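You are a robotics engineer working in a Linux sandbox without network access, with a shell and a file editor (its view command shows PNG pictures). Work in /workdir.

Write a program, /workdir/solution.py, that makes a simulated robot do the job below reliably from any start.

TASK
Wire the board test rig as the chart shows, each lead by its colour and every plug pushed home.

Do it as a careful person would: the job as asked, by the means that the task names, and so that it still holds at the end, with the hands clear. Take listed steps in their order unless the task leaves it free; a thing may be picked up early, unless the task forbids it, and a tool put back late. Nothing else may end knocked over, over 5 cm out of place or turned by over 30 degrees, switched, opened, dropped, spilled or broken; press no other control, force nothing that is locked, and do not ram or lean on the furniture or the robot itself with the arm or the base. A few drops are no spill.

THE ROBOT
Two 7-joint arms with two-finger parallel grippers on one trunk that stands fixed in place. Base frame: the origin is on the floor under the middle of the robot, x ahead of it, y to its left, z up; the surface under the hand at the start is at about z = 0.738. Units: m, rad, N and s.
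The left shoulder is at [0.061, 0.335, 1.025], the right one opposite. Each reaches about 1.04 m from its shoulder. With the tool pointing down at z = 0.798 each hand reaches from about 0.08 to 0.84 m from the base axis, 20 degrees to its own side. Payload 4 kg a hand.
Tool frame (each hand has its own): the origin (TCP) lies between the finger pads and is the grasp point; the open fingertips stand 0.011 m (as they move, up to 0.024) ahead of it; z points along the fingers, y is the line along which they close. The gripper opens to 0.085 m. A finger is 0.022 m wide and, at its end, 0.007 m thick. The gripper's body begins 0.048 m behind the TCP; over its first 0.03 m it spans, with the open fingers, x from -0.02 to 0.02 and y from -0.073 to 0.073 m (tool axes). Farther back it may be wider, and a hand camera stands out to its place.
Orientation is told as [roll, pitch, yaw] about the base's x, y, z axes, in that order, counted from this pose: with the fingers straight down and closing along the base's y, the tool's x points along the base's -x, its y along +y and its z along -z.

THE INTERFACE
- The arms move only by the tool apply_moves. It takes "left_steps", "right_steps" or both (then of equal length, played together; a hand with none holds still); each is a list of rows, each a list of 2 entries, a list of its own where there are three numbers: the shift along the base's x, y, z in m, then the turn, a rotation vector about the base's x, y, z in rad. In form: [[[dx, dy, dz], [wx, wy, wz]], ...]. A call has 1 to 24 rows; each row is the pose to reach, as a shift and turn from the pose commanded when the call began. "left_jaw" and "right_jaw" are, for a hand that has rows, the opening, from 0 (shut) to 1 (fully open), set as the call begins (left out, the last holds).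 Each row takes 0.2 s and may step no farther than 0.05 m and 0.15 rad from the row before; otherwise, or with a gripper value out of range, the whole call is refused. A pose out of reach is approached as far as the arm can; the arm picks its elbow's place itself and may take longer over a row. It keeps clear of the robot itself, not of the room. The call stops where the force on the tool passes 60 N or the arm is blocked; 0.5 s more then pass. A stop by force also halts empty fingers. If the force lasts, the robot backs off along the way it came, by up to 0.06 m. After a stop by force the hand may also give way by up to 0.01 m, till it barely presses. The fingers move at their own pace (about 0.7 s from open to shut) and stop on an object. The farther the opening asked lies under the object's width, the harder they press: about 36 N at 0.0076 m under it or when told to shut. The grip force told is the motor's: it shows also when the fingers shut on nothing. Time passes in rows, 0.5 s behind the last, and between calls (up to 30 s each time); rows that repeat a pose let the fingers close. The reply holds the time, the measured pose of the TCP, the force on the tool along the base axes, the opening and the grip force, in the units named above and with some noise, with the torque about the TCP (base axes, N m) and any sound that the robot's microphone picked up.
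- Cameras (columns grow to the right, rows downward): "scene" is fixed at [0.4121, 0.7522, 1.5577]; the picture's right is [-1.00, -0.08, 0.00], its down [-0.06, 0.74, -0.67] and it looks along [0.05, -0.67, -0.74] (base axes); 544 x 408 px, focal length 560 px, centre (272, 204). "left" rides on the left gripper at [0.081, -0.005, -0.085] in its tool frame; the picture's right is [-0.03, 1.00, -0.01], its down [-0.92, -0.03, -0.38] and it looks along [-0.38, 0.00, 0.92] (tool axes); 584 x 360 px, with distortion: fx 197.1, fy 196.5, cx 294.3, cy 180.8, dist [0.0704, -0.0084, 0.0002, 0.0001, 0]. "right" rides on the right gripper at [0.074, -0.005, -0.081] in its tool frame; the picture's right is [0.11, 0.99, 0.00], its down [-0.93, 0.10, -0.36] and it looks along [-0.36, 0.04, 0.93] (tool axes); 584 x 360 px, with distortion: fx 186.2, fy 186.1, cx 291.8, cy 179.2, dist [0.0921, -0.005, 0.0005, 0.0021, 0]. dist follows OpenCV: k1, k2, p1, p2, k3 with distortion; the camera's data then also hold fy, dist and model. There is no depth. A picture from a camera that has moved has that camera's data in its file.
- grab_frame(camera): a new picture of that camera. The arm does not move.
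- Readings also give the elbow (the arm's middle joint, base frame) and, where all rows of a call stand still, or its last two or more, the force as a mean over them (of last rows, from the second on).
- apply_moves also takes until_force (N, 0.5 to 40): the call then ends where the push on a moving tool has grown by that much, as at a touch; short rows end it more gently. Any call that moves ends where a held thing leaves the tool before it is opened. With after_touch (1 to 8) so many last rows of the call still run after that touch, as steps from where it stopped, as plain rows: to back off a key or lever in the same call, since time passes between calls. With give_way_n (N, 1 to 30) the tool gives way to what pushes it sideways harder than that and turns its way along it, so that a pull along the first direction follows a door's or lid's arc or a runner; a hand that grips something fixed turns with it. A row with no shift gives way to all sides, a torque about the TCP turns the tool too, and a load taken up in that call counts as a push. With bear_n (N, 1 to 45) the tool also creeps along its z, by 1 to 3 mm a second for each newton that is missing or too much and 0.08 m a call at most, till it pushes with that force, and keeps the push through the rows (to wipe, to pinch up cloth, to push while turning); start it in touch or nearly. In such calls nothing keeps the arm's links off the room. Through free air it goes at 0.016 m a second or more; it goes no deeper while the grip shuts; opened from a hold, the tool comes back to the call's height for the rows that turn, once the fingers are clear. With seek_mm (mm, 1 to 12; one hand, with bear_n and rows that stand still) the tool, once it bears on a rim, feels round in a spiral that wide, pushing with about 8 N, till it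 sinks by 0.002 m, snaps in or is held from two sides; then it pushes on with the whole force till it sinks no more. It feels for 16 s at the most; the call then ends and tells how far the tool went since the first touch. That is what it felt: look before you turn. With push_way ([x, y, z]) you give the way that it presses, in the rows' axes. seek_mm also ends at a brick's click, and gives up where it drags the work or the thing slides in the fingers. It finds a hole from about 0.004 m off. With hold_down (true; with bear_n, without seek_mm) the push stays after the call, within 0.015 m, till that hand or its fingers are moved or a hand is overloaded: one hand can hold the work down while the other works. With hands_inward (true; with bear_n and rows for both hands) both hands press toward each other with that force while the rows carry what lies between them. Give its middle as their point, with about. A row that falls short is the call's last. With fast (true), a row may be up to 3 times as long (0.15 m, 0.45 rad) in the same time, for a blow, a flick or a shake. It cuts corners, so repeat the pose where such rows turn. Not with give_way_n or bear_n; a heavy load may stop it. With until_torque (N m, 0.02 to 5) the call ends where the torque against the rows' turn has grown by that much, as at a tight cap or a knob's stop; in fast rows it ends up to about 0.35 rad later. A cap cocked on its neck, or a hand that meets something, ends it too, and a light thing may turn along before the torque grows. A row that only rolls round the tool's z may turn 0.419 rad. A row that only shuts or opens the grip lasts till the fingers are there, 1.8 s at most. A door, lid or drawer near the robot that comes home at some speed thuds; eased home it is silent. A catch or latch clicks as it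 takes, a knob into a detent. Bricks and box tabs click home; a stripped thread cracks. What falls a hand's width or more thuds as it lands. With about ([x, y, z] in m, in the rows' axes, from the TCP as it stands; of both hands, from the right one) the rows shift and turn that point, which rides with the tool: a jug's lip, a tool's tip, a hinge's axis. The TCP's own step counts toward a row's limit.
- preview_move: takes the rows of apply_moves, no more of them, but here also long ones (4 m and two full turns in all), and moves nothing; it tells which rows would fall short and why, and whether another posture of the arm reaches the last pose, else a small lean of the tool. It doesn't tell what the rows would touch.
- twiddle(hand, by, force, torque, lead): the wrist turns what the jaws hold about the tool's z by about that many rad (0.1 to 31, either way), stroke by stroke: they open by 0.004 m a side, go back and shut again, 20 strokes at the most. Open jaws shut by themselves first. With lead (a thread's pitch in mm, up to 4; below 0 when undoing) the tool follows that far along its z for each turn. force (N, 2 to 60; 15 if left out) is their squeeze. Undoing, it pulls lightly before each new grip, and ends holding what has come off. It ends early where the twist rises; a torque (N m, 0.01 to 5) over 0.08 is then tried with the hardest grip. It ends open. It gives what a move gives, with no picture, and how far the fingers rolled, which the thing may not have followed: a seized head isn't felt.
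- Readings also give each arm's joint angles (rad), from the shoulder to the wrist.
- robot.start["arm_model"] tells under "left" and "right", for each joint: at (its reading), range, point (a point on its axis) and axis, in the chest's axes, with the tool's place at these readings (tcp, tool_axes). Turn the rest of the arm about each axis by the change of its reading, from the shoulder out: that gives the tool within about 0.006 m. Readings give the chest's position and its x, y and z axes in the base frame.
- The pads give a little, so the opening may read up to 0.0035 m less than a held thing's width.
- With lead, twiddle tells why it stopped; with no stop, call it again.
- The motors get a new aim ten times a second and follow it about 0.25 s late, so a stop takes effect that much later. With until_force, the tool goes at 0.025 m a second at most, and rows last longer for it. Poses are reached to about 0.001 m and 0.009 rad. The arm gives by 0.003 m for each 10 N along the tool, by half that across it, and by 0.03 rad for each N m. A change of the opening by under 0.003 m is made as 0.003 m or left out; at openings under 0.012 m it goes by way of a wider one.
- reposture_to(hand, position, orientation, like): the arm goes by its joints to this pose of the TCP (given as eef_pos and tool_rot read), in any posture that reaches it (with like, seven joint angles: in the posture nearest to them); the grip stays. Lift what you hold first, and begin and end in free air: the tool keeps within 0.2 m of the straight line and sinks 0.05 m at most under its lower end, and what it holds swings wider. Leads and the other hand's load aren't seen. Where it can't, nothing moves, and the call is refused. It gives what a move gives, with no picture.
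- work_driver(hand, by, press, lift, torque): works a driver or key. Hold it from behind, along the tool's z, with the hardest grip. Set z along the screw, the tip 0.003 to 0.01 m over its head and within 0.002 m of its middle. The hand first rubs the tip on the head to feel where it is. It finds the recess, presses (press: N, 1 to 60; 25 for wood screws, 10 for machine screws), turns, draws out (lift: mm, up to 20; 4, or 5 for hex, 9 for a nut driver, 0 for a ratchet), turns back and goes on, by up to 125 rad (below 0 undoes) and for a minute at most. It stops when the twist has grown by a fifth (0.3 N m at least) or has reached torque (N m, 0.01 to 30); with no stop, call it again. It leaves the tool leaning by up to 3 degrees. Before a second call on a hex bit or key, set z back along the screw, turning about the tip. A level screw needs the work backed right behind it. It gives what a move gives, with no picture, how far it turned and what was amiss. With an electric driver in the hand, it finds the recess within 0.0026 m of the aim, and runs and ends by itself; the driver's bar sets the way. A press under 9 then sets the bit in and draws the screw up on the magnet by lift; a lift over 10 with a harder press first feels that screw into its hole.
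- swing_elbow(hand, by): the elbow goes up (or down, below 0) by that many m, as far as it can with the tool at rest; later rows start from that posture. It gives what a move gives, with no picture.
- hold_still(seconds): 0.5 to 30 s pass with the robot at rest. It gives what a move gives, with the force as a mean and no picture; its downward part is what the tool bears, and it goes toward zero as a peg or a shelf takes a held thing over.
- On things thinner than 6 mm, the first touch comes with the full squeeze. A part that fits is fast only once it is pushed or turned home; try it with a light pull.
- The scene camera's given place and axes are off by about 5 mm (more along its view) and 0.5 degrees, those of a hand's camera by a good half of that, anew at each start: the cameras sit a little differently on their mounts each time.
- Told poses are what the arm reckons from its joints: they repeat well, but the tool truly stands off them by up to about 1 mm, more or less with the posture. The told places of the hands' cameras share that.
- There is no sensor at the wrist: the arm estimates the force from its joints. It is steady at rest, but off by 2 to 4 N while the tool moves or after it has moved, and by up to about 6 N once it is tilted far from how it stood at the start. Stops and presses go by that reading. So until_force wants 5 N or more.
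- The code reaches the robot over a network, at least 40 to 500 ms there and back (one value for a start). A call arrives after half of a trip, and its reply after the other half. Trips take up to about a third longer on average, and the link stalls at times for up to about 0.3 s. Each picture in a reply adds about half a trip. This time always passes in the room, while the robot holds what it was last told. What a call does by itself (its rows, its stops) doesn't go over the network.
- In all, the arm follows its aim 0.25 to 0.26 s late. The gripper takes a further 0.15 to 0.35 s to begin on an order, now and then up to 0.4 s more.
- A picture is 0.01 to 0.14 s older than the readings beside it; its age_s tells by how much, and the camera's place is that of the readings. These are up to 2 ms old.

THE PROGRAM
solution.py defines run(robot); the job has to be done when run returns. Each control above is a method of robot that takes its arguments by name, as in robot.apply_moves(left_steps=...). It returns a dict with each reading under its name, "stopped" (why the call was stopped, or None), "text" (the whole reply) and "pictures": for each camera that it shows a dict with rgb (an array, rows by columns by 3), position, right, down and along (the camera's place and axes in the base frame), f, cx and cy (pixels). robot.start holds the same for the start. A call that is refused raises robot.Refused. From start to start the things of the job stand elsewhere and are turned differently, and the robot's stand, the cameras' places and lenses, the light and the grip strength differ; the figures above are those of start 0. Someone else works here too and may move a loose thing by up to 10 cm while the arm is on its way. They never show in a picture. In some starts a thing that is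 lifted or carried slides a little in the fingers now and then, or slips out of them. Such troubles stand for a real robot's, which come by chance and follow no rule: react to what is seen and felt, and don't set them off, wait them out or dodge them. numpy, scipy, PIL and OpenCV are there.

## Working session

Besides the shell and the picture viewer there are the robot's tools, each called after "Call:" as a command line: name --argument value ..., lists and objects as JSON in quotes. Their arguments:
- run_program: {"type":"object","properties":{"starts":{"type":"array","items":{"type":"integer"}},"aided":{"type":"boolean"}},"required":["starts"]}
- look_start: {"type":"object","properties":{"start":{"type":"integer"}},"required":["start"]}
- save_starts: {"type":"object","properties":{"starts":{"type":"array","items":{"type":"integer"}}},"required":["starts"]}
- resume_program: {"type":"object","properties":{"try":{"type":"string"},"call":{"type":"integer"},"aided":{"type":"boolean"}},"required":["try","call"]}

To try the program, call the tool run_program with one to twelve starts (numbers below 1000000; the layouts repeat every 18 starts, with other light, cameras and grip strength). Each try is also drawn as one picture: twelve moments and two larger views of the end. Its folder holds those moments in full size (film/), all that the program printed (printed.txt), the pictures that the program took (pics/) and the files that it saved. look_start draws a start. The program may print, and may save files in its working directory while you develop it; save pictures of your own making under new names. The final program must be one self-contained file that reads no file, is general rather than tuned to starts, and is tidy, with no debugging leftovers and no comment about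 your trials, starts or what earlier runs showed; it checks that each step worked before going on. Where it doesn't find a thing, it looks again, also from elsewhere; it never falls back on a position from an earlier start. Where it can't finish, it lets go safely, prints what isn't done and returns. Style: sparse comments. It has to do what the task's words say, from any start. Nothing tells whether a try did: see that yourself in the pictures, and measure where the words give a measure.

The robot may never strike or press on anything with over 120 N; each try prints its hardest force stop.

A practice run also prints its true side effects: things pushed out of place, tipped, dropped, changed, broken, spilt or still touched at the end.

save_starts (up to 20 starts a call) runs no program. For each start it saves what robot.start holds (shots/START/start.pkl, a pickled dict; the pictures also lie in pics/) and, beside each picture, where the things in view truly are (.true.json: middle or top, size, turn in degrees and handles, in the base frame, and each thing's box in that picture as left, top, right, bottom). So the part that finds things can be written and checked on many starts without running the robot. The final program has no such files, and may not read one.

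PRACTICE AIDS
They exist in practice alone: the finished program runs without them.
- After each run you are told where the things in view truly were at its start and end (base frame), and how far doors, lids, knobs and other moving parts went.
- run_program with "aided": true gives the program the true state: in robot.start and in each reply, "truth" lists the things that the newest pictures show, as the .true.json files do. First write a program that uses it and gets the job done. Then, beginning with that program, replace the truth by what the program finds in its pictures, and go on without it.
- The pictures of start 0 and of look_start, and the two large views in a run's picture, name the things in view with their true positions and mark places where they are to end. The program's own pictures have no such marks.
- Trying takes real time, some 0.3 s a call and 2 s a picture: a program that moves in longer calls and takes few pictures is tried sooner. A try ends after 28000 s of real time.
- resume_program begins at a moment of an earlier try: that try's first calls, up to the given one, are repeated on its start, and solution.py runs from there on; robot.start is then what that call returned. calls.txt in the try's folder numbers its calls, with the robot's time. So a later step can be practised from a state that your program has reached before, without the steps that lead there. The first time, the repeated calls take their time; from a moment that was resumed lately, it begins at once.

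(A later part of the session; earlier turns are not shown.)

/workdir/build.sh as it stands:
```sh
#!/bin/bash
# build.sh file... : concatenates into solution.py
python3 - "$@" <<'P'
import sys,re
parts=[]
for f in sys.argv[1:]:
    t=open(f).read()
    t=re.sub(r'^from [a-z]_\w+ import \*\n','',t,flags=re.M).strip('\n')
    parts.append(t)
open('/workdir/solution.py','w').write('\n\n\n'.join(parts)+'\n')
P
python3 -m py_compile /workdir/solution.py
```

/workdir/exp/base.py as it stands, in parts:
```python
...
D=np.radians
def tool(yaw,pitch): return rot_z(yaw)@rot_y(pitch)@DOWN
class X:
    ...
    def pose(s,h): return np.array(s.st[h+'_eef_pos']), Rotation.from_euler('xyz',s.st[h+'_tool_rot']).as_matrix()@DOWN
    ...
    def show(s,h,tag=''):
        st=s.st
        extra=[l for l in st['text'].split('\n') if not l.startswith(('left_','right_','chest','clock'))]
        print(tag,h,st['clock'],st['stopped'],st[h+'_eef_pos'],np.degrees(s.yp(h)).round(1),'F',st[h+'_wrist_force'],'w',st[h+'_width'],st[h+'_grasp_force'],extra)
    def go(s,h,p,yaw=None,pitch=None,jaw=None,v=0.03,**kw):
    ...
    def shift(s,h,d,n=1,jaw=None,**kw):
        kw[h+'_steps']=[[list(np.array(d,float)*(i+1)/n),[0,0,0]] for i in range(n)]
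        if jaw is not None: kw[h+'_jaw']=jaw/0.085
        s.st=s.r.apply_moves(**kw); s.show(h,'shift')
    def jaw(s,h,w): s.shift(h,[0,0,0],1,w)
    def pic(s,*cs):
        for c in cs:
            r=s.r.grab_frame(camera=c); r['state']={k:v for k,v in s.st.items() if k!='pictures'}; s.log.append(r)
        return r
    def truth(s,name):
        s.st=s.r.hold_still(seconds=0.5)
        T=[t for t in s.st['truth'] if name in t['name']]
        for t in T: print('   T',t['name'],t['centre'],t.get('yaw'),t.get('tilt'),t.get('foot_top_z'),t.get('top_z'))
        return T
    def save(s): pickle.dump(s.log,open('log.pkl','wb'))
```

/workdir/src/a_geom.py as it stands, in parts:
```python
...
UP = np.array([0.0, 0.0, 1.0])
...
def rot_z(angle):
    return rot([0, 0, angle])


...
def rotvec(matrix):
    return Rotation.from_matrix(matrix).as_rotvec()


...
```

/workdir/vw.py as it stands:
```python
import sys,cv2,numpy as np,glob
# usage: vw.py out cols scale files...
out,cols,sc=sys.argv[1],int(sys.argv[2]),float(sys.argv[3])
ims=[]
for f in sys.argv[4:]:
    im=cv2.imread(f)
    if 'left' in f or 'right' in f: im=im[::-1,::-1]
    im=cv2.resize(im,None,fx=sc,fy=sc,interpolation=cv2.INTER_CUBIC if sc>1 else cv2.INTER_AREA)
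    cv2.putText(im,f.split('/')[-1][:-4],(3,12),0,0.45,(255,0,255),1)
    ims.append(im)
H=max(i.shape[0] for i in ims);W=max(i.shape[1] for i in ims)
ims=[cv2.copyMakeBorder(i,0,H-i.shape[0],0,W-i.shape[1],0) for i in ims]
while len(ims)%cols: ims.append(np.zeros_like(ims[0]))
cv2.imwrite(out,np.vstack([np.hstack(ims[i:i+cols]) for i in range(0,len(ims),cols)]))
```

Call:
run_program --starts '[0]' --aided true

```text
start 0: the program ran to its end; ended at 41 s after 27 calls; force stops 0; side effects: none; picture: runs/003_start0/film.png
truly, at the start (base frame, m): grey test lead middle [0.74, 0.143, 0.74]; grey barrel plug middle [0.714, 0.243, 0.743], turned 8.0 degrees; grey barrel plug middle [0.756, 0.246, 0.743], turned -24.0 degrees; red test lead middle [0.442, 0.235, 0.74]; red banana plug middle [0.465, 0.342, 0.743], turned -21.0 degrees; red banana plug middle [0.503, 0.327, 0.743], turned 159.0 degrees; yellow test lead middle [0.542, 0.289, 0.74]; yellow banana plug middle [0.638, 0.359, 0.743], turned 102.0 degrees; yellow banana plug middle [0.631, 0.317, 0.742], turned -90.0 degrees; black test lead middle [0.407, -0.288, 0.74]; black banana plug middle [0.517, -0.289, 0.743], turned -104.0 degrees; black banana plug middle [0.506, -0.328, 0.743], turned 76.0 degrees; blue test lead middle [0.412, -0.465, 0.744]; blue banana plug middle [0.486, -0.409, 0.743], turned -60.0 degrees; blue banana plug middle [0.541, -0.472, 0.743], turned 140.0 degrees; green test lead middle [0.319, -0.481, 0.74]
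truly, at the end (base frame, m): grey test lead middle [0.74, 0.143, 0.74]; grey barrel plug middle [0.714, 0.243, 0.743], turned 8.0 degrees; grey barrel plug middle [0.756, 0.246, 0.743], turned -24.0 degrees; red test lead middle [0.442, 0.235, 0.74]; red banana plug middle [0.465, 0.342, 0.743], turned -21.0 degrees; red banana plug middle [0.503, 0.327, 0.743], turned 159.0 degrees; yellow test lead middle [0.542, 0.289, 0.74]; yellow banana plug middle [0.638, 0.359, 0.743], turned 102.0 degrees; yellow banana plug middle [0.631, 0.317, 0.742], turned -90.0 degrees; black test lead middle [0.409, -0.285, 0.74]; black banana plug middle [0.52, -0.285, 0.743], turned -100.0 degrees; black banana plug middle [0.506, -0.328, 0.743], turned -104.0 degrees; blue test lead middle [0.412, -0.465, 0.744]; blue banana plug middle [0.486, -0.409, 0.743], turned -60.0 degrees; blue banana plug middle [0.541, -0.472, 0.743], turned 140.0 degrees; green test lead middle [0.319, -0.481, 0.74]
0.4995, -0.2854, 0.7829] [166.1  45. ] F [-3.3, 0.3, 2.0] w 0.0248 0.1 ["right joints allow a turn about the tool's z of: [4.014, -3.84]"]
go err [-0.4  0.4 -0.4] right 15.4 None [0.4993, -0.2843, 0.7826] [166.2  45. ] F [-3.1, 0.3, 2.4] w 0.0248 0.1 ["right joints allow a turn about the tool's z of: [4.014, -4.712]"]
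shift right 19.8 stopped in row 13 (right hand): the force on the tool changed by as much as was asked; the commanded pose now lies on the row's line, as far along as the tool got [0.499, -0.2842, 0.7625] [166.2  45. ] F [-3.5, 0.9, 3.6] w 0.0248 0.0 ["right joints allow a turn about the tool's z of: [4.014, -5.411]", "stopped in row 13 (right hand): the force on the tool changed by as much as was asked; the commanded pose now lies on the row's line, as far along as the tool got"]
shift right 21.7 None [0.4991, -0.2843, 0.7643] [166.2  44.9] F [-2.5, 1.2, 4.0] w 0.0245 0.0 ["right joints allow a turn about the tool's z of: [4.014, -5.411]"]
shift right 23.3 None [0.4992, -0.2843, 0.7644] [166.2  45. ] F [-2.3, 1.3, 4.1] w 0.0095 35.7 ["right joints allow a turn about the tool's z of: [4.014, -5.411]"]
   T black test lead [0.407, -0.288, 0.74] None None None 0.743
   T black banana plug [0.517, -0.289, 0.743] -2.0 90 [0.738, 0.747] None
   T black banana plug [0.506, -0.328, 0.743] -105.0 90 [0.738, 0.747] None
shift right 27.2 stopped in row 5 (right hand): the held thing left the tool; the commanded pose is now the measured one [0.4986, -0.2842, 0.8448] [166.1  44.9] F [-2.5, -0.4, 1.8] w 0.0 28.6 ["right joints allow a turn about the tool's z of: [4.014, -5.411]", 'stopped in row 5 (right hand): the held thing left the tool; the commanded pose is now the measured one']
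   T black test lead [0.409, -0.285, 0.74] None None None 0.743
   T black banana plug [0.52, -0.285, 0.743] -100.0 90 [0.738, 0.748] None
   T black banana plug [0.506, -0.328, 0.743] -104.0 90 [0.738, 0.747] None
go err [ 0.1 -0.2  0. ] left 32.3 None [0.5001, 0.0998, 0.95] [89.8 70. ] F [0.8, 1.4, -0.2] w 0.0851 0.0 ["left joints allow a turn about the tool's z of: [2.443, -5.585]"]
go err [-0.4 -0.8  0.5] right 37.7 None [0.4696, -0.2808, 0.9005] [ 59.8 -45. ] F [-0.7, -0.5, -0.3] w 0.0 28.8 ["right joints allow a turn about the tool's z of: [2.618, -3.491]"]
   T black test lead [0.409, -0.285, 0.74] None None None 0.743
   T black banana plug [0.52, -0.285, 0.743] -100.0 90 [0.738, 0.748] None
   T black banana plug [0.506, -0.328, 0.743] -104.0 90 [0.738, 0.747] None
```

```bash
cd /workdir; sed -i "s/('left_','right_','chest','clock')/('left','right','chest','clock','stopped')/" exp/base.py; head -5 runs/003_start0/printed.txt | cut -c1-130;  python3 vw.py tmp/a.png 3 0.9 $(ls runs/003_start0/pics/*.png | grep -v 000_ | sed -n '3,8p;10,12p')
```

```text
go err [ 0.1 -0.6  0.6] right 6.7 None [0.5001, -0.3006, 0.9006] [165.7  45.1] F [-2.5, 0.1, 4.2] w 0.0245 0.1 ["right joints allo
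go err [ 0.3  0.6 -0.2] left 10.8 None [0.5203, -0.0794, 0.8598] [90.1 60.2] F [0.7, 0.6, 0.5] w 0.0851 0.1 ["left joints allow a 
go err [ 0.5  0.1 -0.5] right 13.4 None [0.5002, -0.2846, 0.7825] [166.1  45.1] F [-3.6, 0.0, 2.8] w 0.0248 0.0 ["right joints all
go err [-0.2 -0.7 -0.1] right 14.4 None [0.4995, -0.2854, 0.7829] [166.1  45. ] F [-3.3, 0.3, 2.0] w 0.0248 0.1 ["right joints all
go err [-0.4  0.4 -0.4] right 15.4 None [0.4993, -0.2843, 0.7826] [166.2  45. ] F [-3.1, 0.3, 2.4] w 0.0248 0.1 ["right joints all
```

View /workdir/tmp/a.png

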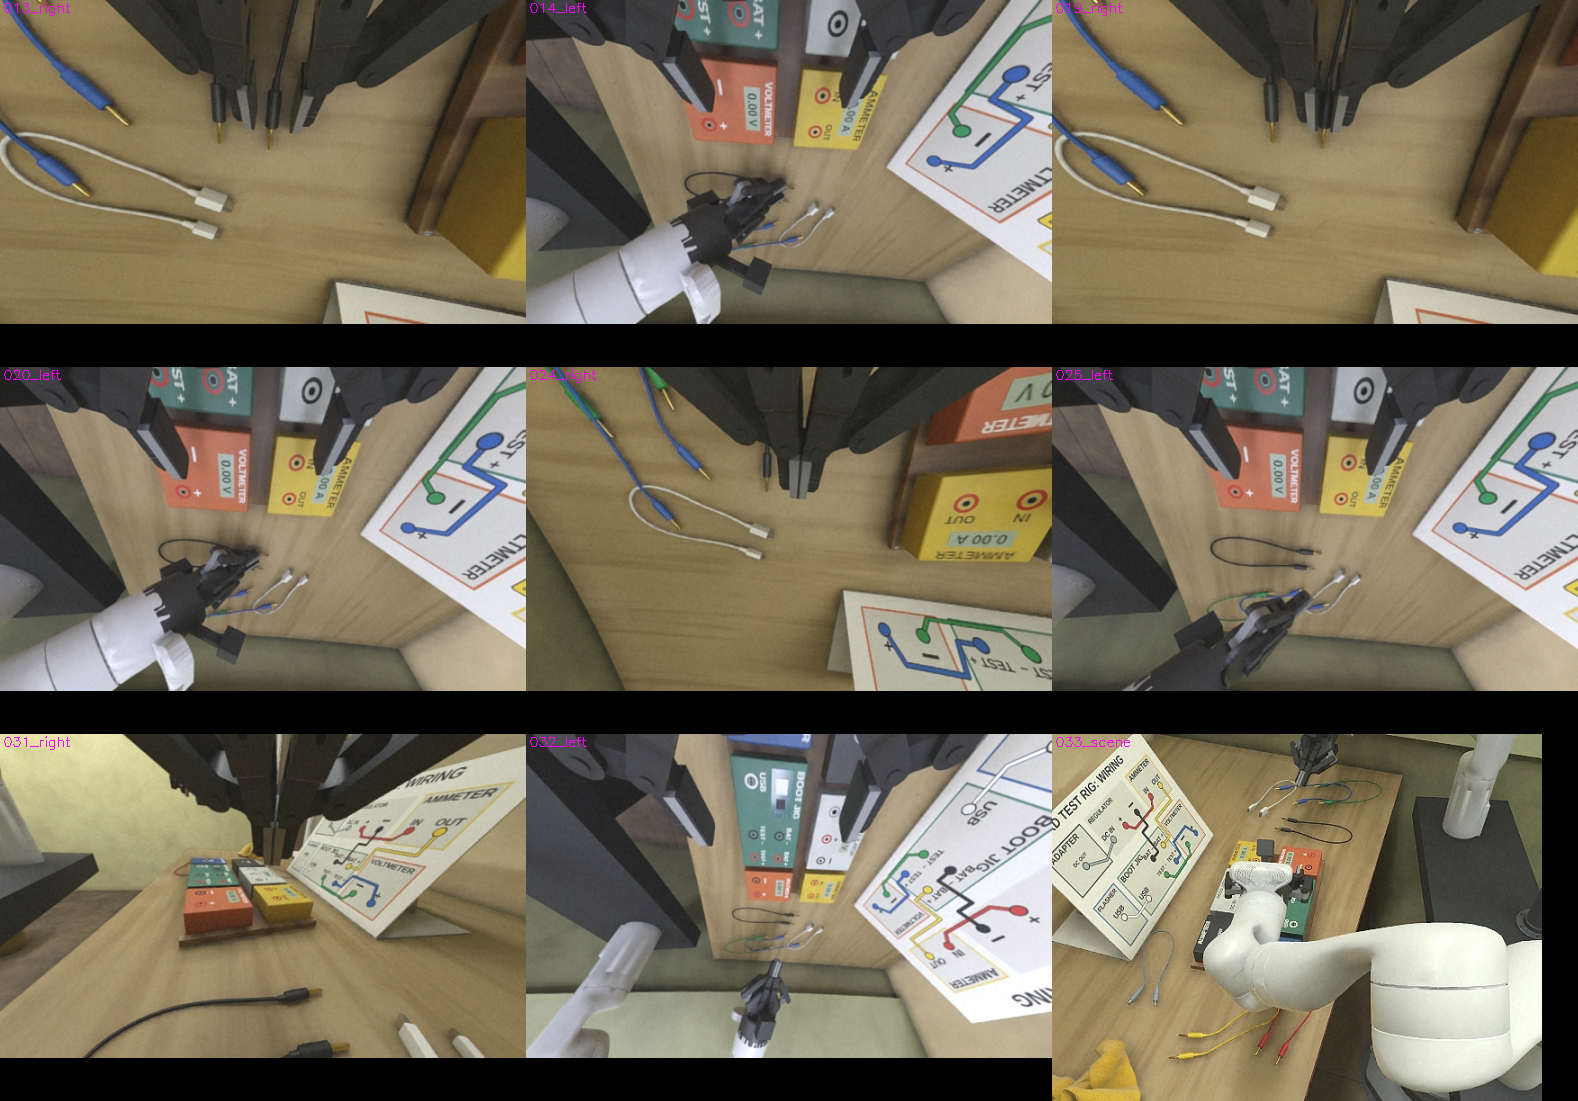

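```bash
cd /workdir; cat > exp/e1.py <<'E'
def run(robot):
    x=X(robot); h='right'
    x.go(h,[0.5,-0.3,0.9],D(166),D(45),jaw=0.025)
    for thd,back in [(45,0.0005),(45,0.002),(30,0.0007),(60,0.0007),(45,0.001)]:
        print('=====',thd,back)
        t=x.truth('black banana')[0]
        c=np.array(t['centre']); yaw=D(168); a=-rot_z(yaw)[:,0]
        g=c-a*0.009; th=D(thd); R=tool(yaw,th)
        corner=R@np.array([-0.011,0,0.0237])
        p=g-corner-a*0.002*(1/np.tan(th)-np.tan(th)); p[2]=0.738-corner[2]
        x.go(h,p+UP*0.02,yaw,th,jaw=0.025)
        x.go(h,p+UP*back,yaw,th,v=0.005)
        x.jaw(h,0)
        x.truth('black banana')
        x.shift(h,[0,0,0.03],3)
        x.truth('black banana')
        x.shift(h,[0,0,0.08],4)
        x.truth('black banana')
        x.pic('right')
        x.go(h,p+UP*(back+0.001),yaw,th,v=0.02)
        x.jaw(h,0.025)
        x.shift(h,[0,0,0.03],2)
    x.save()
E
./build.sh src/a_geom.py exp/base.py exp/e1.py
```

```text
(no output)
```

Call:
run_program --starts '[0]' --aided true

```text
start 0: the program ran to its end; ended at 101 s after 67 calls; force stops 0; side effects: none; picture: runs/004_start0/film.png
truly, at the start (base frame, m): grey test lead middle [0.74, 0.143, 0.74]; grey barrel plug middle [0.714, 0.243, 0.743], turned 8.0 degrees; grey barrel plug middle [0.756, 0.246, 0.743], turned -24.0 degrees; red test lead middle [0.442, 0.235, 0.74]; red banana plug middle [0.465, 0.342, 0.743], turned -21.0 degrees; red banana plug middle [0.503, 0.327, 0.743], turned 159.0 degrees; yellow test lead middle [0.542, 0.289, 0.74]; yellow banana plug middle [0.638, 0.359, 0.743], turned 102.0 degrees; yellow banana plug middle [0.631, 0.317, 0.742], turned -90.0 degrees; black test lead middle [0.407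, -0.288, 0.74]; black banana plug middle [0.517, -0.289, 0.743], turned -104.0 degrees; black banana plug middle [0.506, -0.328, 0.743], turned 76.0 degrees; blue test lead middle [0.412, -0.465, 0.744]; blue banana plug middle [0.486, -0.409, 0.743], turned -60.0 degrees; blue banana plug middle [0.541, -0.472, 0.743], turned 140.0 degrees; green test lead middle [0.319, -0.481, 0.74]
truly, at the end (base frame, m): grey test lead middle [0.74, 0.143, 0.74]; grey barrel plug middle [0.714, 0.243, 0.743], turned 8.0 degrees; grey barrel plug middle [0.756, 0.246, 0.743], turned -24.0 degrees; red test lead middle [0.442, 0.235, 0.74]; red banana plug middle [0.465, 0.342, 0.743], turned -21.0 degrees; red banana plug middle [0.503, 0.327, 0.743], turned 159.0 degrees; yellow test lead middle [0.542, 0.289, 0.74]; yellow banana plug middle [0.638, 0.359, 0.743], turned 102.0 degrees; yellow banana plug middle [0.631, 0.317, 0.742], turned -90.0 degrees; black test lead middle [0.411, -0.273, 0.74]; black banana plug middle [0.515, -0.292, 0.743], turned -108.0 degrees; black banana plug middle [0.507, -0.329, 0.743], turned 72.0 degrees; blue test lead middle [0.412, -0.465, 0.744]; blue banana plug middle [0.486, -0.409, 0.743], turned -60.0 degrees; blue banana plug middle [0.541, -0.472, 0.743], turned 140.0 degrees; green test lead middle [0.319, -0.481, 0.74]
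8 0.0 []
shift right 70.6 None [0.4985, -0.2875, 0.7857] [168.1  46.9] F [-3.5, 0.8, 3.0] w 0.0 28.7 []
   T black banana plug [0.516, -0.291, 0.743] -108.0 90 [0.738, 0.747] None
   T black banana plug [0.507, -0.328, 0.743] 72.0 90 [0.738, 0.748] None
shift right 73.3 None [0.4986, -0.2877, 0.8162] [168.1  46.8] F [-2.7, -0.2, 2.1] w 0.0 29.0 []
   T black banana plug [0.516, -0.291, 0.743] -108.0 90 [0.738, 0.747] None
   T black banana plug [0.507, -0.328, 0.743] 72.0 90 [0.738, 0.748] None
shift right 76.4 None [0.4983, -0.2875, 0.8963] [168.1  46.9] F [-3.4, 1.0, 2.7] w 0.0 28.8 []
   T black banana plug [0.516, -0.291, 0.743] -108.0 90 [0.738, 0.747] None
   T black banana plug [0.507, -0.328, 0.743] 72.0 90 [0.738, 0.748] None
go err [  4.3  -0.7 110.8] right 79.7 None [0.4991, -0.2872, 0.8719] [167.7  48.9] F [-2.6, 0.6, 3.1] w 0.0 28.7 []
shift right 81.1 None [0.499, -0.2872, 0.872] [167.8  48.9] F [-2.6, 0.7, 3.3] w 0.0248 0.1 []
shift right 82.3 None [0.4989, -0.2869, 0.9018] [167.7  48.9] F [-3.6, 0.2, 3.1] w 0.0248 0.0 []
===== 45 0.001
   T black banana plug [0.516, -0.291, 0.743] -108.0 90 [0.738, 0.747] None
   T black banana plug [0.507, -0.328, 0.743] 72.0 90 [0.738, 0.748] None
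go err [-0.4 -0.5 -0.3] right 85.2 None [0.498, -0.2878, 0.7822] [167.9  45.5] F [-3.3, 0.3, 3.0] w 0.0248 0.1 []
go err [ 0.8  0.4 -0.1] right 87.0 None [0.4992, -0.2869, 0.7634] [167.9  44.9] F [-3.4, 1.1, 3.5] w 0.0248 0.1 []
shift right 88.6 None [0.4991, -0.2869, 0.7635] [167.9  44.8] F [-3.2, 1.3, 3.4] w 0.0101 35.8 []
   T black banana plug [0.516, -0.291, 0.743] -104.0 90 [0.737, 0.748] None
   T black banana plug [0.507, -0.328, 0.743] 72.0 90 [0.738, 0.748] None
shift right 91.4 None [0.4987, -0.2869, 0.7941] [168.   44.8] F [-2.9, 0.8, 1.3] w 0.0101 36.1 []
   T black banana plug [0.516, -0.291, 0.772] -105.0 90 [0.767, 0.778] None
   T black banana plug [0.507, -0.329, 0.743] 72.0 90 [0.737, 0.748] None
shift right 94.4 None [0.4985, -0.2868, 0.8737] [168.   44.8] F [-3.0, -0.6, 3.3] w 0.0101 35.6 []
   T black banana plug [0.515, -0.291, 0.852] -104.0 90 [0.847, 0.857] None
   T black banana plug [0.506, -0.332, 0.743] 73.0 90 [0.736, 0.75] None
go err [0.2 0.1 0.4] right 98.2 None [0.4986, -0.2872, 0.7649] [168.5  45. ] F [-2.6, -0.3, 2.4] w 0.0101 35.7 []
shift right 99.7 None [0.4984, -0.2871, 0.765] [168.5  44.9] F [-2.9, 0.3, 2.9] w 0.0248 0.1 []
shift right 100.9 None [0.4991, -0.2871, 0.7949] [168.5  44.9] F [-1.9, -0.6, 1.5] w 0.0248 0.0 []
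```

```bash
cd /workdir; grep -v "0.506, -0.328" runs/004_start0/printed.txt | cut -c1-150 | head -44
```

```text
go err [ 0.1 -0.6  0.6] right 6.7 None [0.5001, -0.3006, 0.9006] [165.7  45.1] F [-2.5, 0.1, 4.2] w 0.0245 0.1 []
===== 45 0.0005
   T black banana plug [0.517, -0.289, 0.743] -104.0 90 [0.738, 0.747] None
go err [-0.3 -0.1 -0.4] right 13.2 None [0.4991, -0.2854, 0.7821] [168.1  45.2] F [-3.1, 0.4, 2.8] w 0.0245 0.1 []
go err [ 0.5 -0.6  0.5] right 14.8 None [0.4999, -0.2859, 0.7635] [168.1  44.8] F [-2.2, 0.6, 2.8] w 0.0245 0.1 []
shift right 16.2 None [0.4996, -0.2859, 0.7634] [168.1  44.8] F [-2.2, 0.5, 2.9] w 0.0101 35.9 []
   T black banana plug [0.517, -0.29, 0.743] 80.0 90 [0.738, 0.747] None
shift right 18.9 None [0.4994, -0.285, 0.7931] [168.1  44.8] F [-2.2, 0.5, 2.6] w 0.0101 35.3 []
   T black banana plug [0.517, -0.289, 0.772] 82.0 90 [0.767, 0.777] None
shift right 21.9 None [0.4998, -0.285, 0.8736] [168.   44.8] F [-3.4, 0.5, 2.4] w 0.0101 35.6 []
   T black banana plug [0.517, -0.289, 0.852] 81.0 90 [0.847, 0.857] None
   T black banana plug [0.506, -0.332, 0.743] 81.0 89 [0.735, 0.75] None
go err [-0.4 -0.6 -0.3] right 25.8 None [0.499, -0.2859, 0.7637] [168.   45.1] F [-2.4, 0.3, 2.7] w 0.0101 35.9 []
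shift right 27.2 None [0.4991, -0.2859, 0.7639] [168.   45.1] F [-2.3, 0.3, 2.7] w 0.0248 0.2 []
shift right 28.4 None [0.4999, -0.2861, 0.7944] [168.   45.1] F [-3.2, 0.4, 1.6] w 0.0248 0.2 []
===== 45 0.002
   T black banana plug [0.517, -0.29, 0.743] -105.0 90 [0.738, 0.747] None
   T black banana plug [0.507, -0.328, 0.743] 75.0 90 [0.738, 0.748] None
go err [-1.2  0.5  0.1] right 30.7 None [0.4982, -0.2858, 0.7826] [168.   45.1] F [-2.8, -0.2, 2.9] w 0.0248 0.0 []
go err [ 1.2 -0.8  0.6] right 32.4 None [0.5006, -0.2871, 0.7651] [168.1  44.9] F [-3.6, 1.1, 3.2] w 0.0248 0.1 []
shift right 33.8 None [0.5001, -0.2863, 0.7647] [168.1  44.9] F [-3.0, 0.1, 3.0] w 0.0101 35.7 []
   T black banana plug [0.516, -0.29, 0.743] 75.0 90 [0.738, 0.748] None
   T black banana plug [0.507, -0.328, 0.743] 75.0 90 [0.738, 0.748] None
shift right 36.5 None [0.4995, -0.2863, 0.7947] [168.1  44.9] F [-2.7, 1.6, 2.9] w 0.0101 36.2 []
   T black banana plug [0.516, -0.291, 0.772] 75.0 90 [0.767, 0.777] None
   T black banana plug [0.507, -0.328, 0.743] 75.0 90 [0.737, 0.748] None
shift right 39.5 None [0.5002, -0.2869, 0.8752] [167.9  44.9] F [-2.4, 0.4, 3.0] w 0.0101 35.7 []
   T black banana plug [0.516, -0.291, 0.852] 75.0 90 [0.847, 0.857] None
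   T black banana plug [0.506, -0.332, 0.743] 77.0 90 [0.736, 0.75] None
go err [ 0.6 -0.4 -0.2] right 43.3 None [0.5, -0.2867, 0.7653] [168.  45.] F [-3.2, 0.3, 2.6] w 0.0101 35.5 []
shift right 44.7 None [0.5, -0.2863, 0.7656] [168.   44.9] F [-3.3, -0.1, 2.5] w 0.0248 0.0 []
shift right 45.9 None [0.4987, -0.2861, 0.7956] [168.   44.8] F [-3.3, 1.3, 2.5] w 0.0248 0.1 []
===== 30 0.0007
   T black banana plug [0.516, -0.291, 0.743] -108.0 90 [0.738, 0.747] None
   T black banana plug [0.507, -0.328, 0.743] 73.0 90 [0.738, 0.748] None
go err [-0.1 -0.1 -0.3] right 48.7 None [0.5026, -0.2883, 0.7837] [168.   30.3] F [-1.6, -0.2, 2.1] w 0.0248 0.1 []
go err [0.6 0.6 0.1] right 50.3 None [0.5033, -0.2876, 0.7648] [168.   29.9] F [-2.3, 1.0, 3.0] w 0.0248 0.1 []
shift right 51.9 None [0.503, -0.2876, 0.7647] [168.   29.8] F [-2.4, 1.0, 3.1] w 0.0101 36.2 []
   T black banana plug [0.516, -0.291, 0.743] 92.0 90 [0.737, 0.748] None
   T black banana plug [0.507, -0.328, 0.743] 73.0 90 [0.738, 0.748] None
shift right 54.6 None [0.503, -0.2881, 0.7948] [168.   29.8] F [-2.0, 0.0, 1.4] w 0.0101 35.7 []
   T black banana plug [0.516, -0.291, 0.773] 92.0 90 [0.768, 0.778] None
   T black banana plug [0.507, -0.329, 0.743] 73.0 90 [0.737, 0.748] None
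shift right 57.7 None [0.503, -0.2877, 0.8749] [168.   29.8] F [-1.8, -0.4, 0.7] w 0.0101 35.7 []
```

```bash
cd /workdir; sed -n '/===== 60/,+5p' runs/004_start0/printed.txt | cut -c1-150; sed -i "s/st\[h+'_grasp_force'\],extra)/round(st[h+'_grasp_force']),'q',np.round(st[h+'_joint angles'],1),*extra)/" exp/base.py
cat > exp/e1.py <<'E'
RIG=np.array([0.538,0.001,0.7853]); RY=D(-6.3)
S={'r-':np.array([0.5744,-0.0539,0.7853]),'bat-':np.array([0.4994,-0.0014,0.7853])}
def run(robot):
    x=X(robot); h='right'
    x.go('left',[0.5,0.3,0.95],D(0),D(0))
    x.go(h,[0.5,-0.3,0.9],D(166),D(45),jaw=0.025)
    t=x.truth('black banana')[0]
    c=np.array(t['centre']); yaw=D(166); a=-rot_z(yaw)[:,0]
    g=c-a*0.009; th=D(45); R=tool(yaw,th)
    corner=R@np.array([-0.011,0,0.0237])
    p=g-corner; p[2]=0.738-corner[2]
    x.go(h,p+UP*0.02,yaw,th,jaw=0.025)
    x.go(h,p+UP*0.0007,yaw,th,v=0.005)
    x.jaw(h,0)
    P,R=x.pose(h); tip=R.T@(c+a*0.0215-P); tip[1]=0; print('tip',tip)
    x.shift(h,[0,0,0.12],6)
    x.go(h,[0.47,-0.28,0.9],D(30),th-D(90))
    x.truth('black')
    x.pic('right','scene')
    R=tool(D(30),th-D(90))
    x.go(h,S['r-']+UP*0.06-R@tip)
    x.go(h,S['r-']+UP*0.005-R@tip,v=0.015)
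    x.go('left',[0.56,0.13,0.83],D(90),D(45))
    x.truth('black')
    x.pic('right','left','scene')
    x.shift(h,[0,0,-0.022],11,until_force=6)
    x.truth('black')
    x.pic('right','left')
    x.save()
E
./build.sh src/a_geom.py exp/base.py exp/e1.py
```

```text
===== 60 0.0007
   T black banana plug [0.516, -0.291, 0.743] -108.0 90 [0.738, 0.747] None
   T black banana plug [0.507, -0.328, 0.743] 72.0 90 [0.738, 0.748] None
go err [ 4.1 -1.   7.3] right 68.2 None [0.4989, -0.2875, 0.7867] [168.2  46.4] F [-2.7, -0.9, 3.2] w 0.0248 0.0 []
go err [ 3.9 -0.8 26. ] right 69.2 None [0.4987, -0.2873, 0.7861] [168.1  46.8] F [-3.1, 0.9, 3.0] w 0.0248 0.0 []
shift right 70.6 None [0.4985, -0.2875, 0.7857] [168.1  46.9] F [-3.5, 0.8, 3.0] w 0.0 28.7 []
```

Call:
run_program --starts '[0]' --aided true

```text
start 0: the program ran to its end; ended at 45 s after 23 calls; force stops 0; side effects: rig black lead a is still touched; picture: runs/005_start0/film.png
truly, at the start (base frame, m): grey test lead middle [0.74, 0.143, 0.74]; grey barrel plug middle [0.714, 0.243, 0.743], turned 8.0 degrees; grey barrel plug middle [0.756, 0.246, 0.743], turned -24.0 degrees; red test lead middle [0.442, 0.235, 0.74]; red banana plug middle [0.465, 0.342, 0.743], turned -21.0 degrees; red banana plug middle [0.503, 0.327, 0.743], turned 159.0 degrees; yellow test lead middle [0.542, 0.289, 0.74]; yellow banana plug middle [0.638, 0.359, 0.743], turned 102.0 degrees; yellow banana plug middle [0.631, 0.317, 0.742], turned -90.0 degrees; black test lead middle [0.407, -0.288, 0.74]; black banana plug middle [0.517, -0.289, 0.743], turned -104.0 degrees; black banana plug middle [0.506, -0.328, 0.743], turned 76.0 degrees; blue test lead middle [0.412, -0.465, 0.744];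 blue banana plug middle [0.486, -0.409, 0.743], turned -60.0 degrees; blue banana plug middle [0.541, -0.472, 0.743], turned 140.0 degrees; green test lead middle [0.319, -0.481, 0.74]
truly, at the end (base frame, m): grey test lead middle [0.74, 0.143, 0.74]; grey barrel plug middle [0.714, 0.243, 0.743], turned 8.0 degrees; grey barrel plug middle [0.756, 0.246, 0.743], turned -24.0 degrees; red test lead middle [0.442, 0.235, 0.74]; red banana plug middle [0.465, 0.342, 0.743], turned -21.0 degrees; red banana plug middle [0.503, 0.327, 0.743], turned 159.0 degrees; yellow test lead middle [0.542, 0.289, 0.74]; yellow banana plug middle [0.638, 0.359, 0.743], turned 102.0 degrees; yellow banana plug middle [0.631, 0.317, 0.742], turned -90.0 degrees; black test lead middle [0.595, -0.121, 0.799]; black banana plug middle [0.574, -0.052, 0.809], turned 30.0 degrees; blue test lead middle [0.412, -0.465, 0.744]; blue banana plug middle [0.541, -0.472, 0.743], turned 140.0 degrees; green test lead middle [0.319, -0.481, 0.74]; green banana plug middle [0.413, -0.412, 0.743], turned -84.0 degrees; white test lead middle [0.547, -0.451, 0.741]
go err [-0.7  0.8  0.1] left 2.2 None [0.4993, 0.3008, 0.9501] [-0.  -0.1] F [0.5, -0.2, 1.1] w 0.0851 0 q [-0.3  0.5 -0.5  1.7  0.2  1.1  2.8]
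go err [0.5 0.4 0.5] right 8.9 None [0.5005, -0.2996, 0.9005] [165.8  44.5] F [-2.9, -0.7, 3.1] w 0.0252 0 q [ 1.2  0.6  1.3  2.5  0.6 -0.4 -1.2]
   T black banana plug [0.517, -0.289, 0.743] -104.0 90 [0.738, 0.747] None
   T black banana plug [0.506, -0.328, 0.743] 76.0 90 [0.738, 0.747] None
go err [-0.2 -0.  -0.2] right 13.6 None [0.4994, -0.2847, 0.7823] [166.1  45.1] F [-3.1, 0.5, 3.1] w 0.0252 0 q [ 0.5  0.8  0.2  2.5 -0.5 -0.9 -0.3]
go err [-0.3 -0.3 -0.1] right 15.2 None [0.4993, -0.285, 0.7631] [166.  45.] F [-3.8, 1.0, 4.3] w 0.0252 0 q [ 0.5  0.9  0.2  2.5 -0.4 -1.  -0.3]
shift right 16.8 None [0.4993, -0.2851, 0.7632] [166.  45.] F [-3.8, 0.8, 4.4] w 0.0095 35 q [ 0.5  0.9  0.2  2.5 -0.4 -1.  -0.3]
tip [0.0137 0.     0.0423]
shift right 18.8 None [0.4995, -0.2851, 0.8831] [166.1  45. ] F [-2.8, 1.3, 2.9] w 0.0095 36 q [ 0.7  0.4  0.4  2.5 -0.6 -0.5  0. ]
go err [0.2 0.5 0.2] right 26.9 None [0.4702, -0.2795, 0.9002] [ 30.2 -44.6] F [-2.4, 0.3, 2.5] w 0.0095 35 q [ 0.1  0.4  0.5  2.5 -1.9  0.8 -0.5]
   T black test lead [0.519, -0.23, 0.84] None None None 0.931
   T black banana plug [0.488, -0.27, 0.882] 30.0 5 [0.86, 0.903] None
   T black banana plug [0.506, -0.331, 0.743] 3.0 80 [0.734, 0.753] None
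go err [ 0.  -1.2  0.1] right 32.4 None [0.5569, -0.0652, 0.885] [ 30.2 -44.9] F [-2.9, 0.4, 2.4] w 0.0095 35 q [ 0.8  0.5  0.4  2.2 -2.6  0.4 -0.6]
go err [0.1 1.5 0.5] right 34.7 None [0.557, -0.0625, 0.8304] [ 30.3 -44.9] F [-2.5, -0.3, 1.8] w 0.0095 36 q [ 0.8  0.7  0.4  2.2 -2.7  0.6 -0.5]
go err [ 0.1 -0.3 -0.4] left 38.5 None [0.5601, 0.1297, 0.8296] [90.1 45. ] F [0.8, 1.8, -0.4] w 0.0851 0 q [-0.3  0.9 -0.5  1.6 -0.6  0.7  2.1]
   T black test lead [0.595, -0.121, 0.801] None None None 0.859
   T black banana plug [0.574, -0.053, 0.811] 30.0 4 [0.79, 0.833] None
   T black banana plug [0.518, -0.255, 0.743] 171.0 80 [0.733, 0.754] None
shift right 43.0 stopped in row 5 (right hand): the force on the tool changed by as much as was asked; the commanded pose now lies on the row's line, as far along as the tool got [0.557, -0.0621, 0.8274] [ 30.3 -44.9] F [-2.5, -0.1, 3.3] w 0.0095 36 q [ 0.8  0.7  0.4  2.2 -2.7  0.6 -0.5]
   T black test lead [0.595, -0.121, 0.799] None None None 0.857
   T black banana plug [0.574, -0.052, 0.809] 30.0 5 [0.787, 0.831] None
```

```bash
cd /workdir; python3 vw.py tmp/a.png 3 1 $(ls runs/005_start0/pics/*.png | grep -v 000_ | sed -n '2,7p')
```

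```text
(no output)
```

View /workdir/tmp/a.png

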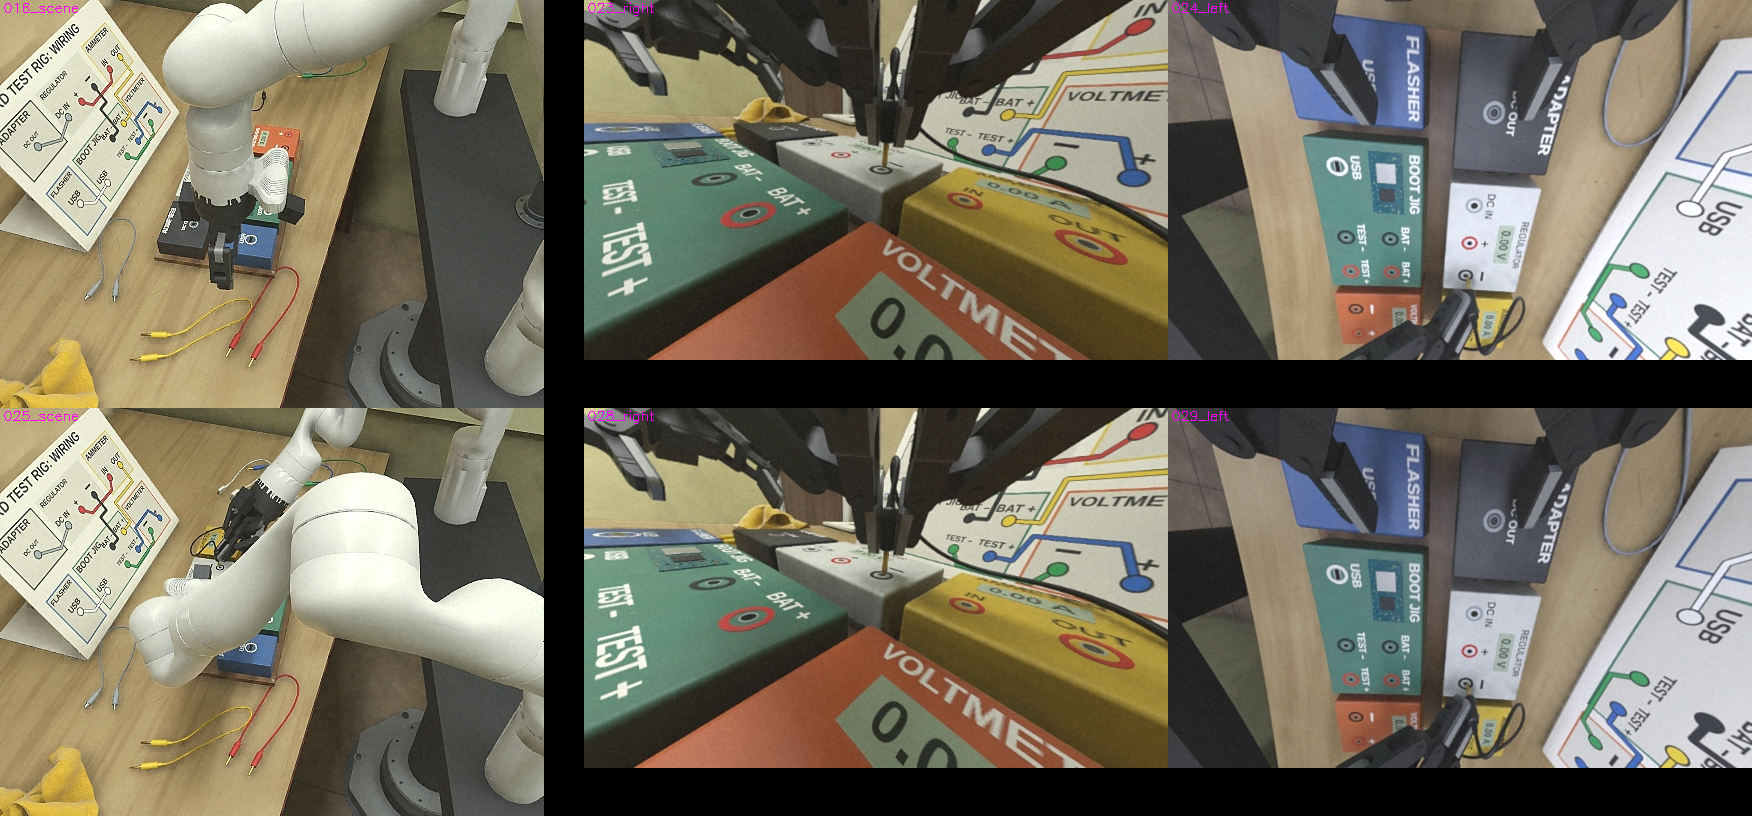

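```bash
cd /workdir; tail -5 runs/005_start0/calls.txt
cat > exp/e2.py <<'E'
def run(robot):
    x=X(robot); h='right'
    x.truth('black banana')
    for i in range(3):
        x.shift(h,[0,0,-0.002],1)
    x.truth('black banana')
    x.pic('right')
    x.shift(h,[0,0,0],3,bear_n=20,seek_mm=4,push_way=[0,0,-1])
    print(x.st['text'].split('\n')[-3:], [k for k in x.st])
    x.truth('black banana')
    x.pic('right','left')
    x.save()
E
./build.sh src/a_geom.py exp/base.py exp/e2.py
```

```text
19 41.1 s grab_frame
20 43.0 s apply_moves
21 44.4 s hold_still
22 44.7 s grab_frame
23 45.1 s grab_frame
```

Call:
resume_program --try "005_start0" --call 20 --aided true

```text
start 0: the program ran to its end; ended at 60 s after 10 calls; force stops 0; side effects: rig black lead a is still touched; picture: runs/006_start0/film.png
truly, at the start (base frame, m): grey test lead middle [0.74, 0.143, 0.74]; grey barrel plug middle [0.714, 0.243, 0.743], turned 8.0 degrees; grey barrel plug middle [0.756, 0.246, 0.743], turned -24.0 degrees; red test lead middle [0.442, 0.235, 0.74]; red banana plug middle [0.465, 0.342, 0.743], turned -21.0 degrees; red banana plug middle [0.503, 0.327, 0.743], turned 159.0 degrees; yellow test lead middle [0.542, 0.289, 0.74]; yellow banana plug middle [0.638, 0.359, 0.743], turned 102.0 degrees; yellow banana plug middle [0.631, 0.317, 0.742], turned -90.0 degrees; black test lead middle [0.407, -0.288, 0.74]; black banana plug middle [0.517, -0.289, 0.743], turned -104.0 degrees; black banana plug middle [0.506, -0.328, 0.743], turned 76.0 degrees; blue test lead middle [0.412, -0.465, 0.744]; blue banana plug middle [0.486, -0.409, 0.743], turned -60.0 degrees; blue banana plug middle [0.541, -0.472, 0.743], turned 140.0 degrees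; green test lead middle [0.319, -0.481, 0.74]
truly, at the end (base frame, m): grey test lead middle [0.74, 0.143, 0.74]; grey barrel plug middle [0.714, 0.243, 0.743], turned 8.0 degrees; grey barrel plug middle [0.756, 0.246, 0.743], turned -24.0 degrees; red test lead middle [0.442, 0.235, 0.74]; red banana plug middle [0.465, 0.342, 0.743], turned -21.0 degrees; red banana plug middle [0.503, 0.327, 0.743], turned 159.0 degrees; yellow test lead middle [0.542, 0.289, 0.74]; yellow banana plug middle [0.638, 0.359, 0.743], turned 102.0 degrees; yellow banana plug middle [0.631, 0.317, 0.742], turned -90.0 degrees; black test lead middle [0.598, -0.12, 0.794]; black banana plug middle [0.575, -0.05, 0.804], turned 30.0 degrees; blue test lead middle [0.412, -0.465, 0.744]; blue banana plug middle [0.541, -0.472, 0.743], turned 140.0 degrees; green test lead middle [0.319, -0.481, 0.74]; white test lead middle [0.547, -0.451, 0.741]; white wide plug middle [0.579, -0.35, 0.746], turned -103.0 degrees
   T black banana plug [0.574, -0.052, 0.809] 30.0 5 [0.787, 0.831] None
   T black banana plug [0.518, -0.255, 0.743] 171.0 80 [0.733, 0.754] None
shift right 45.4 None [0.5573, -0.062, 0.8276] [ 30.3 -45.1] F [-3.3, -0.6, 6.0] w 0.0095 36 q [ 0.8  0.7  0.4  2.2 -2.7  0.6 -0.5]
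shift right 46.4 None [0.5572, -0.0622, 0.8275] [ 30.3 -45.4] F [-2.3, 0.2, 8.3] w 0.0095 35 q [ 0.8  0.7  0.4  2.2 -2.7  0.6 -0.5]
shift right 47.4 None [0.5577, -0.0619, 0.8273] [ 30.3 -45.5] F [-3.3, -1.4, 10.9] w 0.0095 36 q [ 0.8  0.7  0.4  2.2 -2.7  0.6 -0.5]
   T black banana plug [0.575, -0.052, 0.809] 30.0 6 [0.787, 0.831] None
   T black banana plug [0.518, -0.255, 0.743] 171.0 80 [0.733, 0.754] None
shift right 58.0 stopped in row 3 (right hand): it sank and bears again, or is held from two sides; the commanded pose is now the measured one [0.5592, -0.0587, 0.8211] [ 28.7 -46.1] F [-2.8, 0.4, 3.0] w 0.0095 36 q [ 0.8  0.8  0.5  2.2 -2.7  0.6 -0.5] the right tool went since the first touch: [0.0017, 0.0032, -0.0061]
['chest position: [0.0001, -0.0001, 1.0249]', 'chest axes: [[1.0, 0.0, 0.0], [0.0, 1.0, 0.0], [0.0, 0.0, 1.0]]', 'stopped in row 3 (right hand): it sank and bears again, or is held from two sides; the commanded pose is now the measured one'] ['stopped', 'text', 'clock', 'left_eef_pos', 'left_tool_rot', 'left_wrist_force', 'left_mean force', 'left_wrist_torque', 'left_width', 'left_grasp_force', 'left_joint angles', 'left_elbow', 'right_eef_pos', 'right_tool_rot', 'right_wrist_force', 'right_mean force', 'right_wrist_torque', 'right_width', 'right_grasp_force', 'right_joint angles', 'right_elbow', "right joints allow a turn about the tool's z of", 'the right tool went since the first touch', 'chest position', 'chest axes', 'stopped in row 3 (right hand)', 'truth', 'pictures']
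   T black banana plug [0.575, -0.05, 0.804] 30.0 17 [0.782, 0.826] None
   T black banana plug [0.518, -0.255, 0.743] 169.0 80 [0.733, 0.754] None
```

```bash
cd /workdir; sed -n 6,16p runs/005_start0/calls.txt
cat > exp/e2.py <<'E'
def run(robot):
    x=X(robot); h='right'
    P0,R0=x.pose(h); c=np.zeros(3)
    def s(d,n=1,rep=0):
        nonlocal c
        d=np.array(d)/1000; c=c+d
        rows=[[list(d*(i+1)/n),[0,0,0]] for i in range(n)]
        x.st=robot.apply_moves(right_steps=rows+rows[-1:]*rep)
        P,R=x.pose(h)
        print(d*1000,n,rep,'err',((P-P0-c)*1000).round(1),(rotvec(R@R0.T)*1000).round(0),x.st['right_wrist_force'])
    for i in range(3): s([0,0,0])
    for i in range(5): s([0.3,0,0])
    for i in range(3): s([0,0.5,0])
    for i in range(3): s([0,0,-1])
    s([0,0,-20],4); s([0,0,0]);s([0,0,0],1,5)
    s([0,0,20],4,3); s([0,0,0]);s([0,0,0],1,5)
    s([0,30,0],2,3); s([0,0,0]);s([0,0,0],1,5)
    s([0,-30,0],2); s([0,0,0]);s([0,0,0],1,5)
    x.truth('black banana')
    r=robot.preview_move(right_steps=[[[0,0,0.1],[0,0,0]],[[0.6,0,0.1],[0,0,0]],[[0,0,0.1],[0,0,-2]],[[0,0,0.1],[0,0,0]]])
    print({k:v for k,v in r.items() if k!='truth'})
E
./build.sh src/a_geom.py exp/base.py exp/e2.py
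```

```text
6 15.2 s apply_moves
7 16.8 s apply_moves
8 18.8 s apply_moves
9 26.9 s apply_moves
10 28.2 s hold_still
11 28.6 s grab_frame
12 29.1 s grab_frame
13 32.4 s apply_moves
14 34.7 s apply_moves
15 38.5 s apply_moves
16 39.8 s hold_still
```

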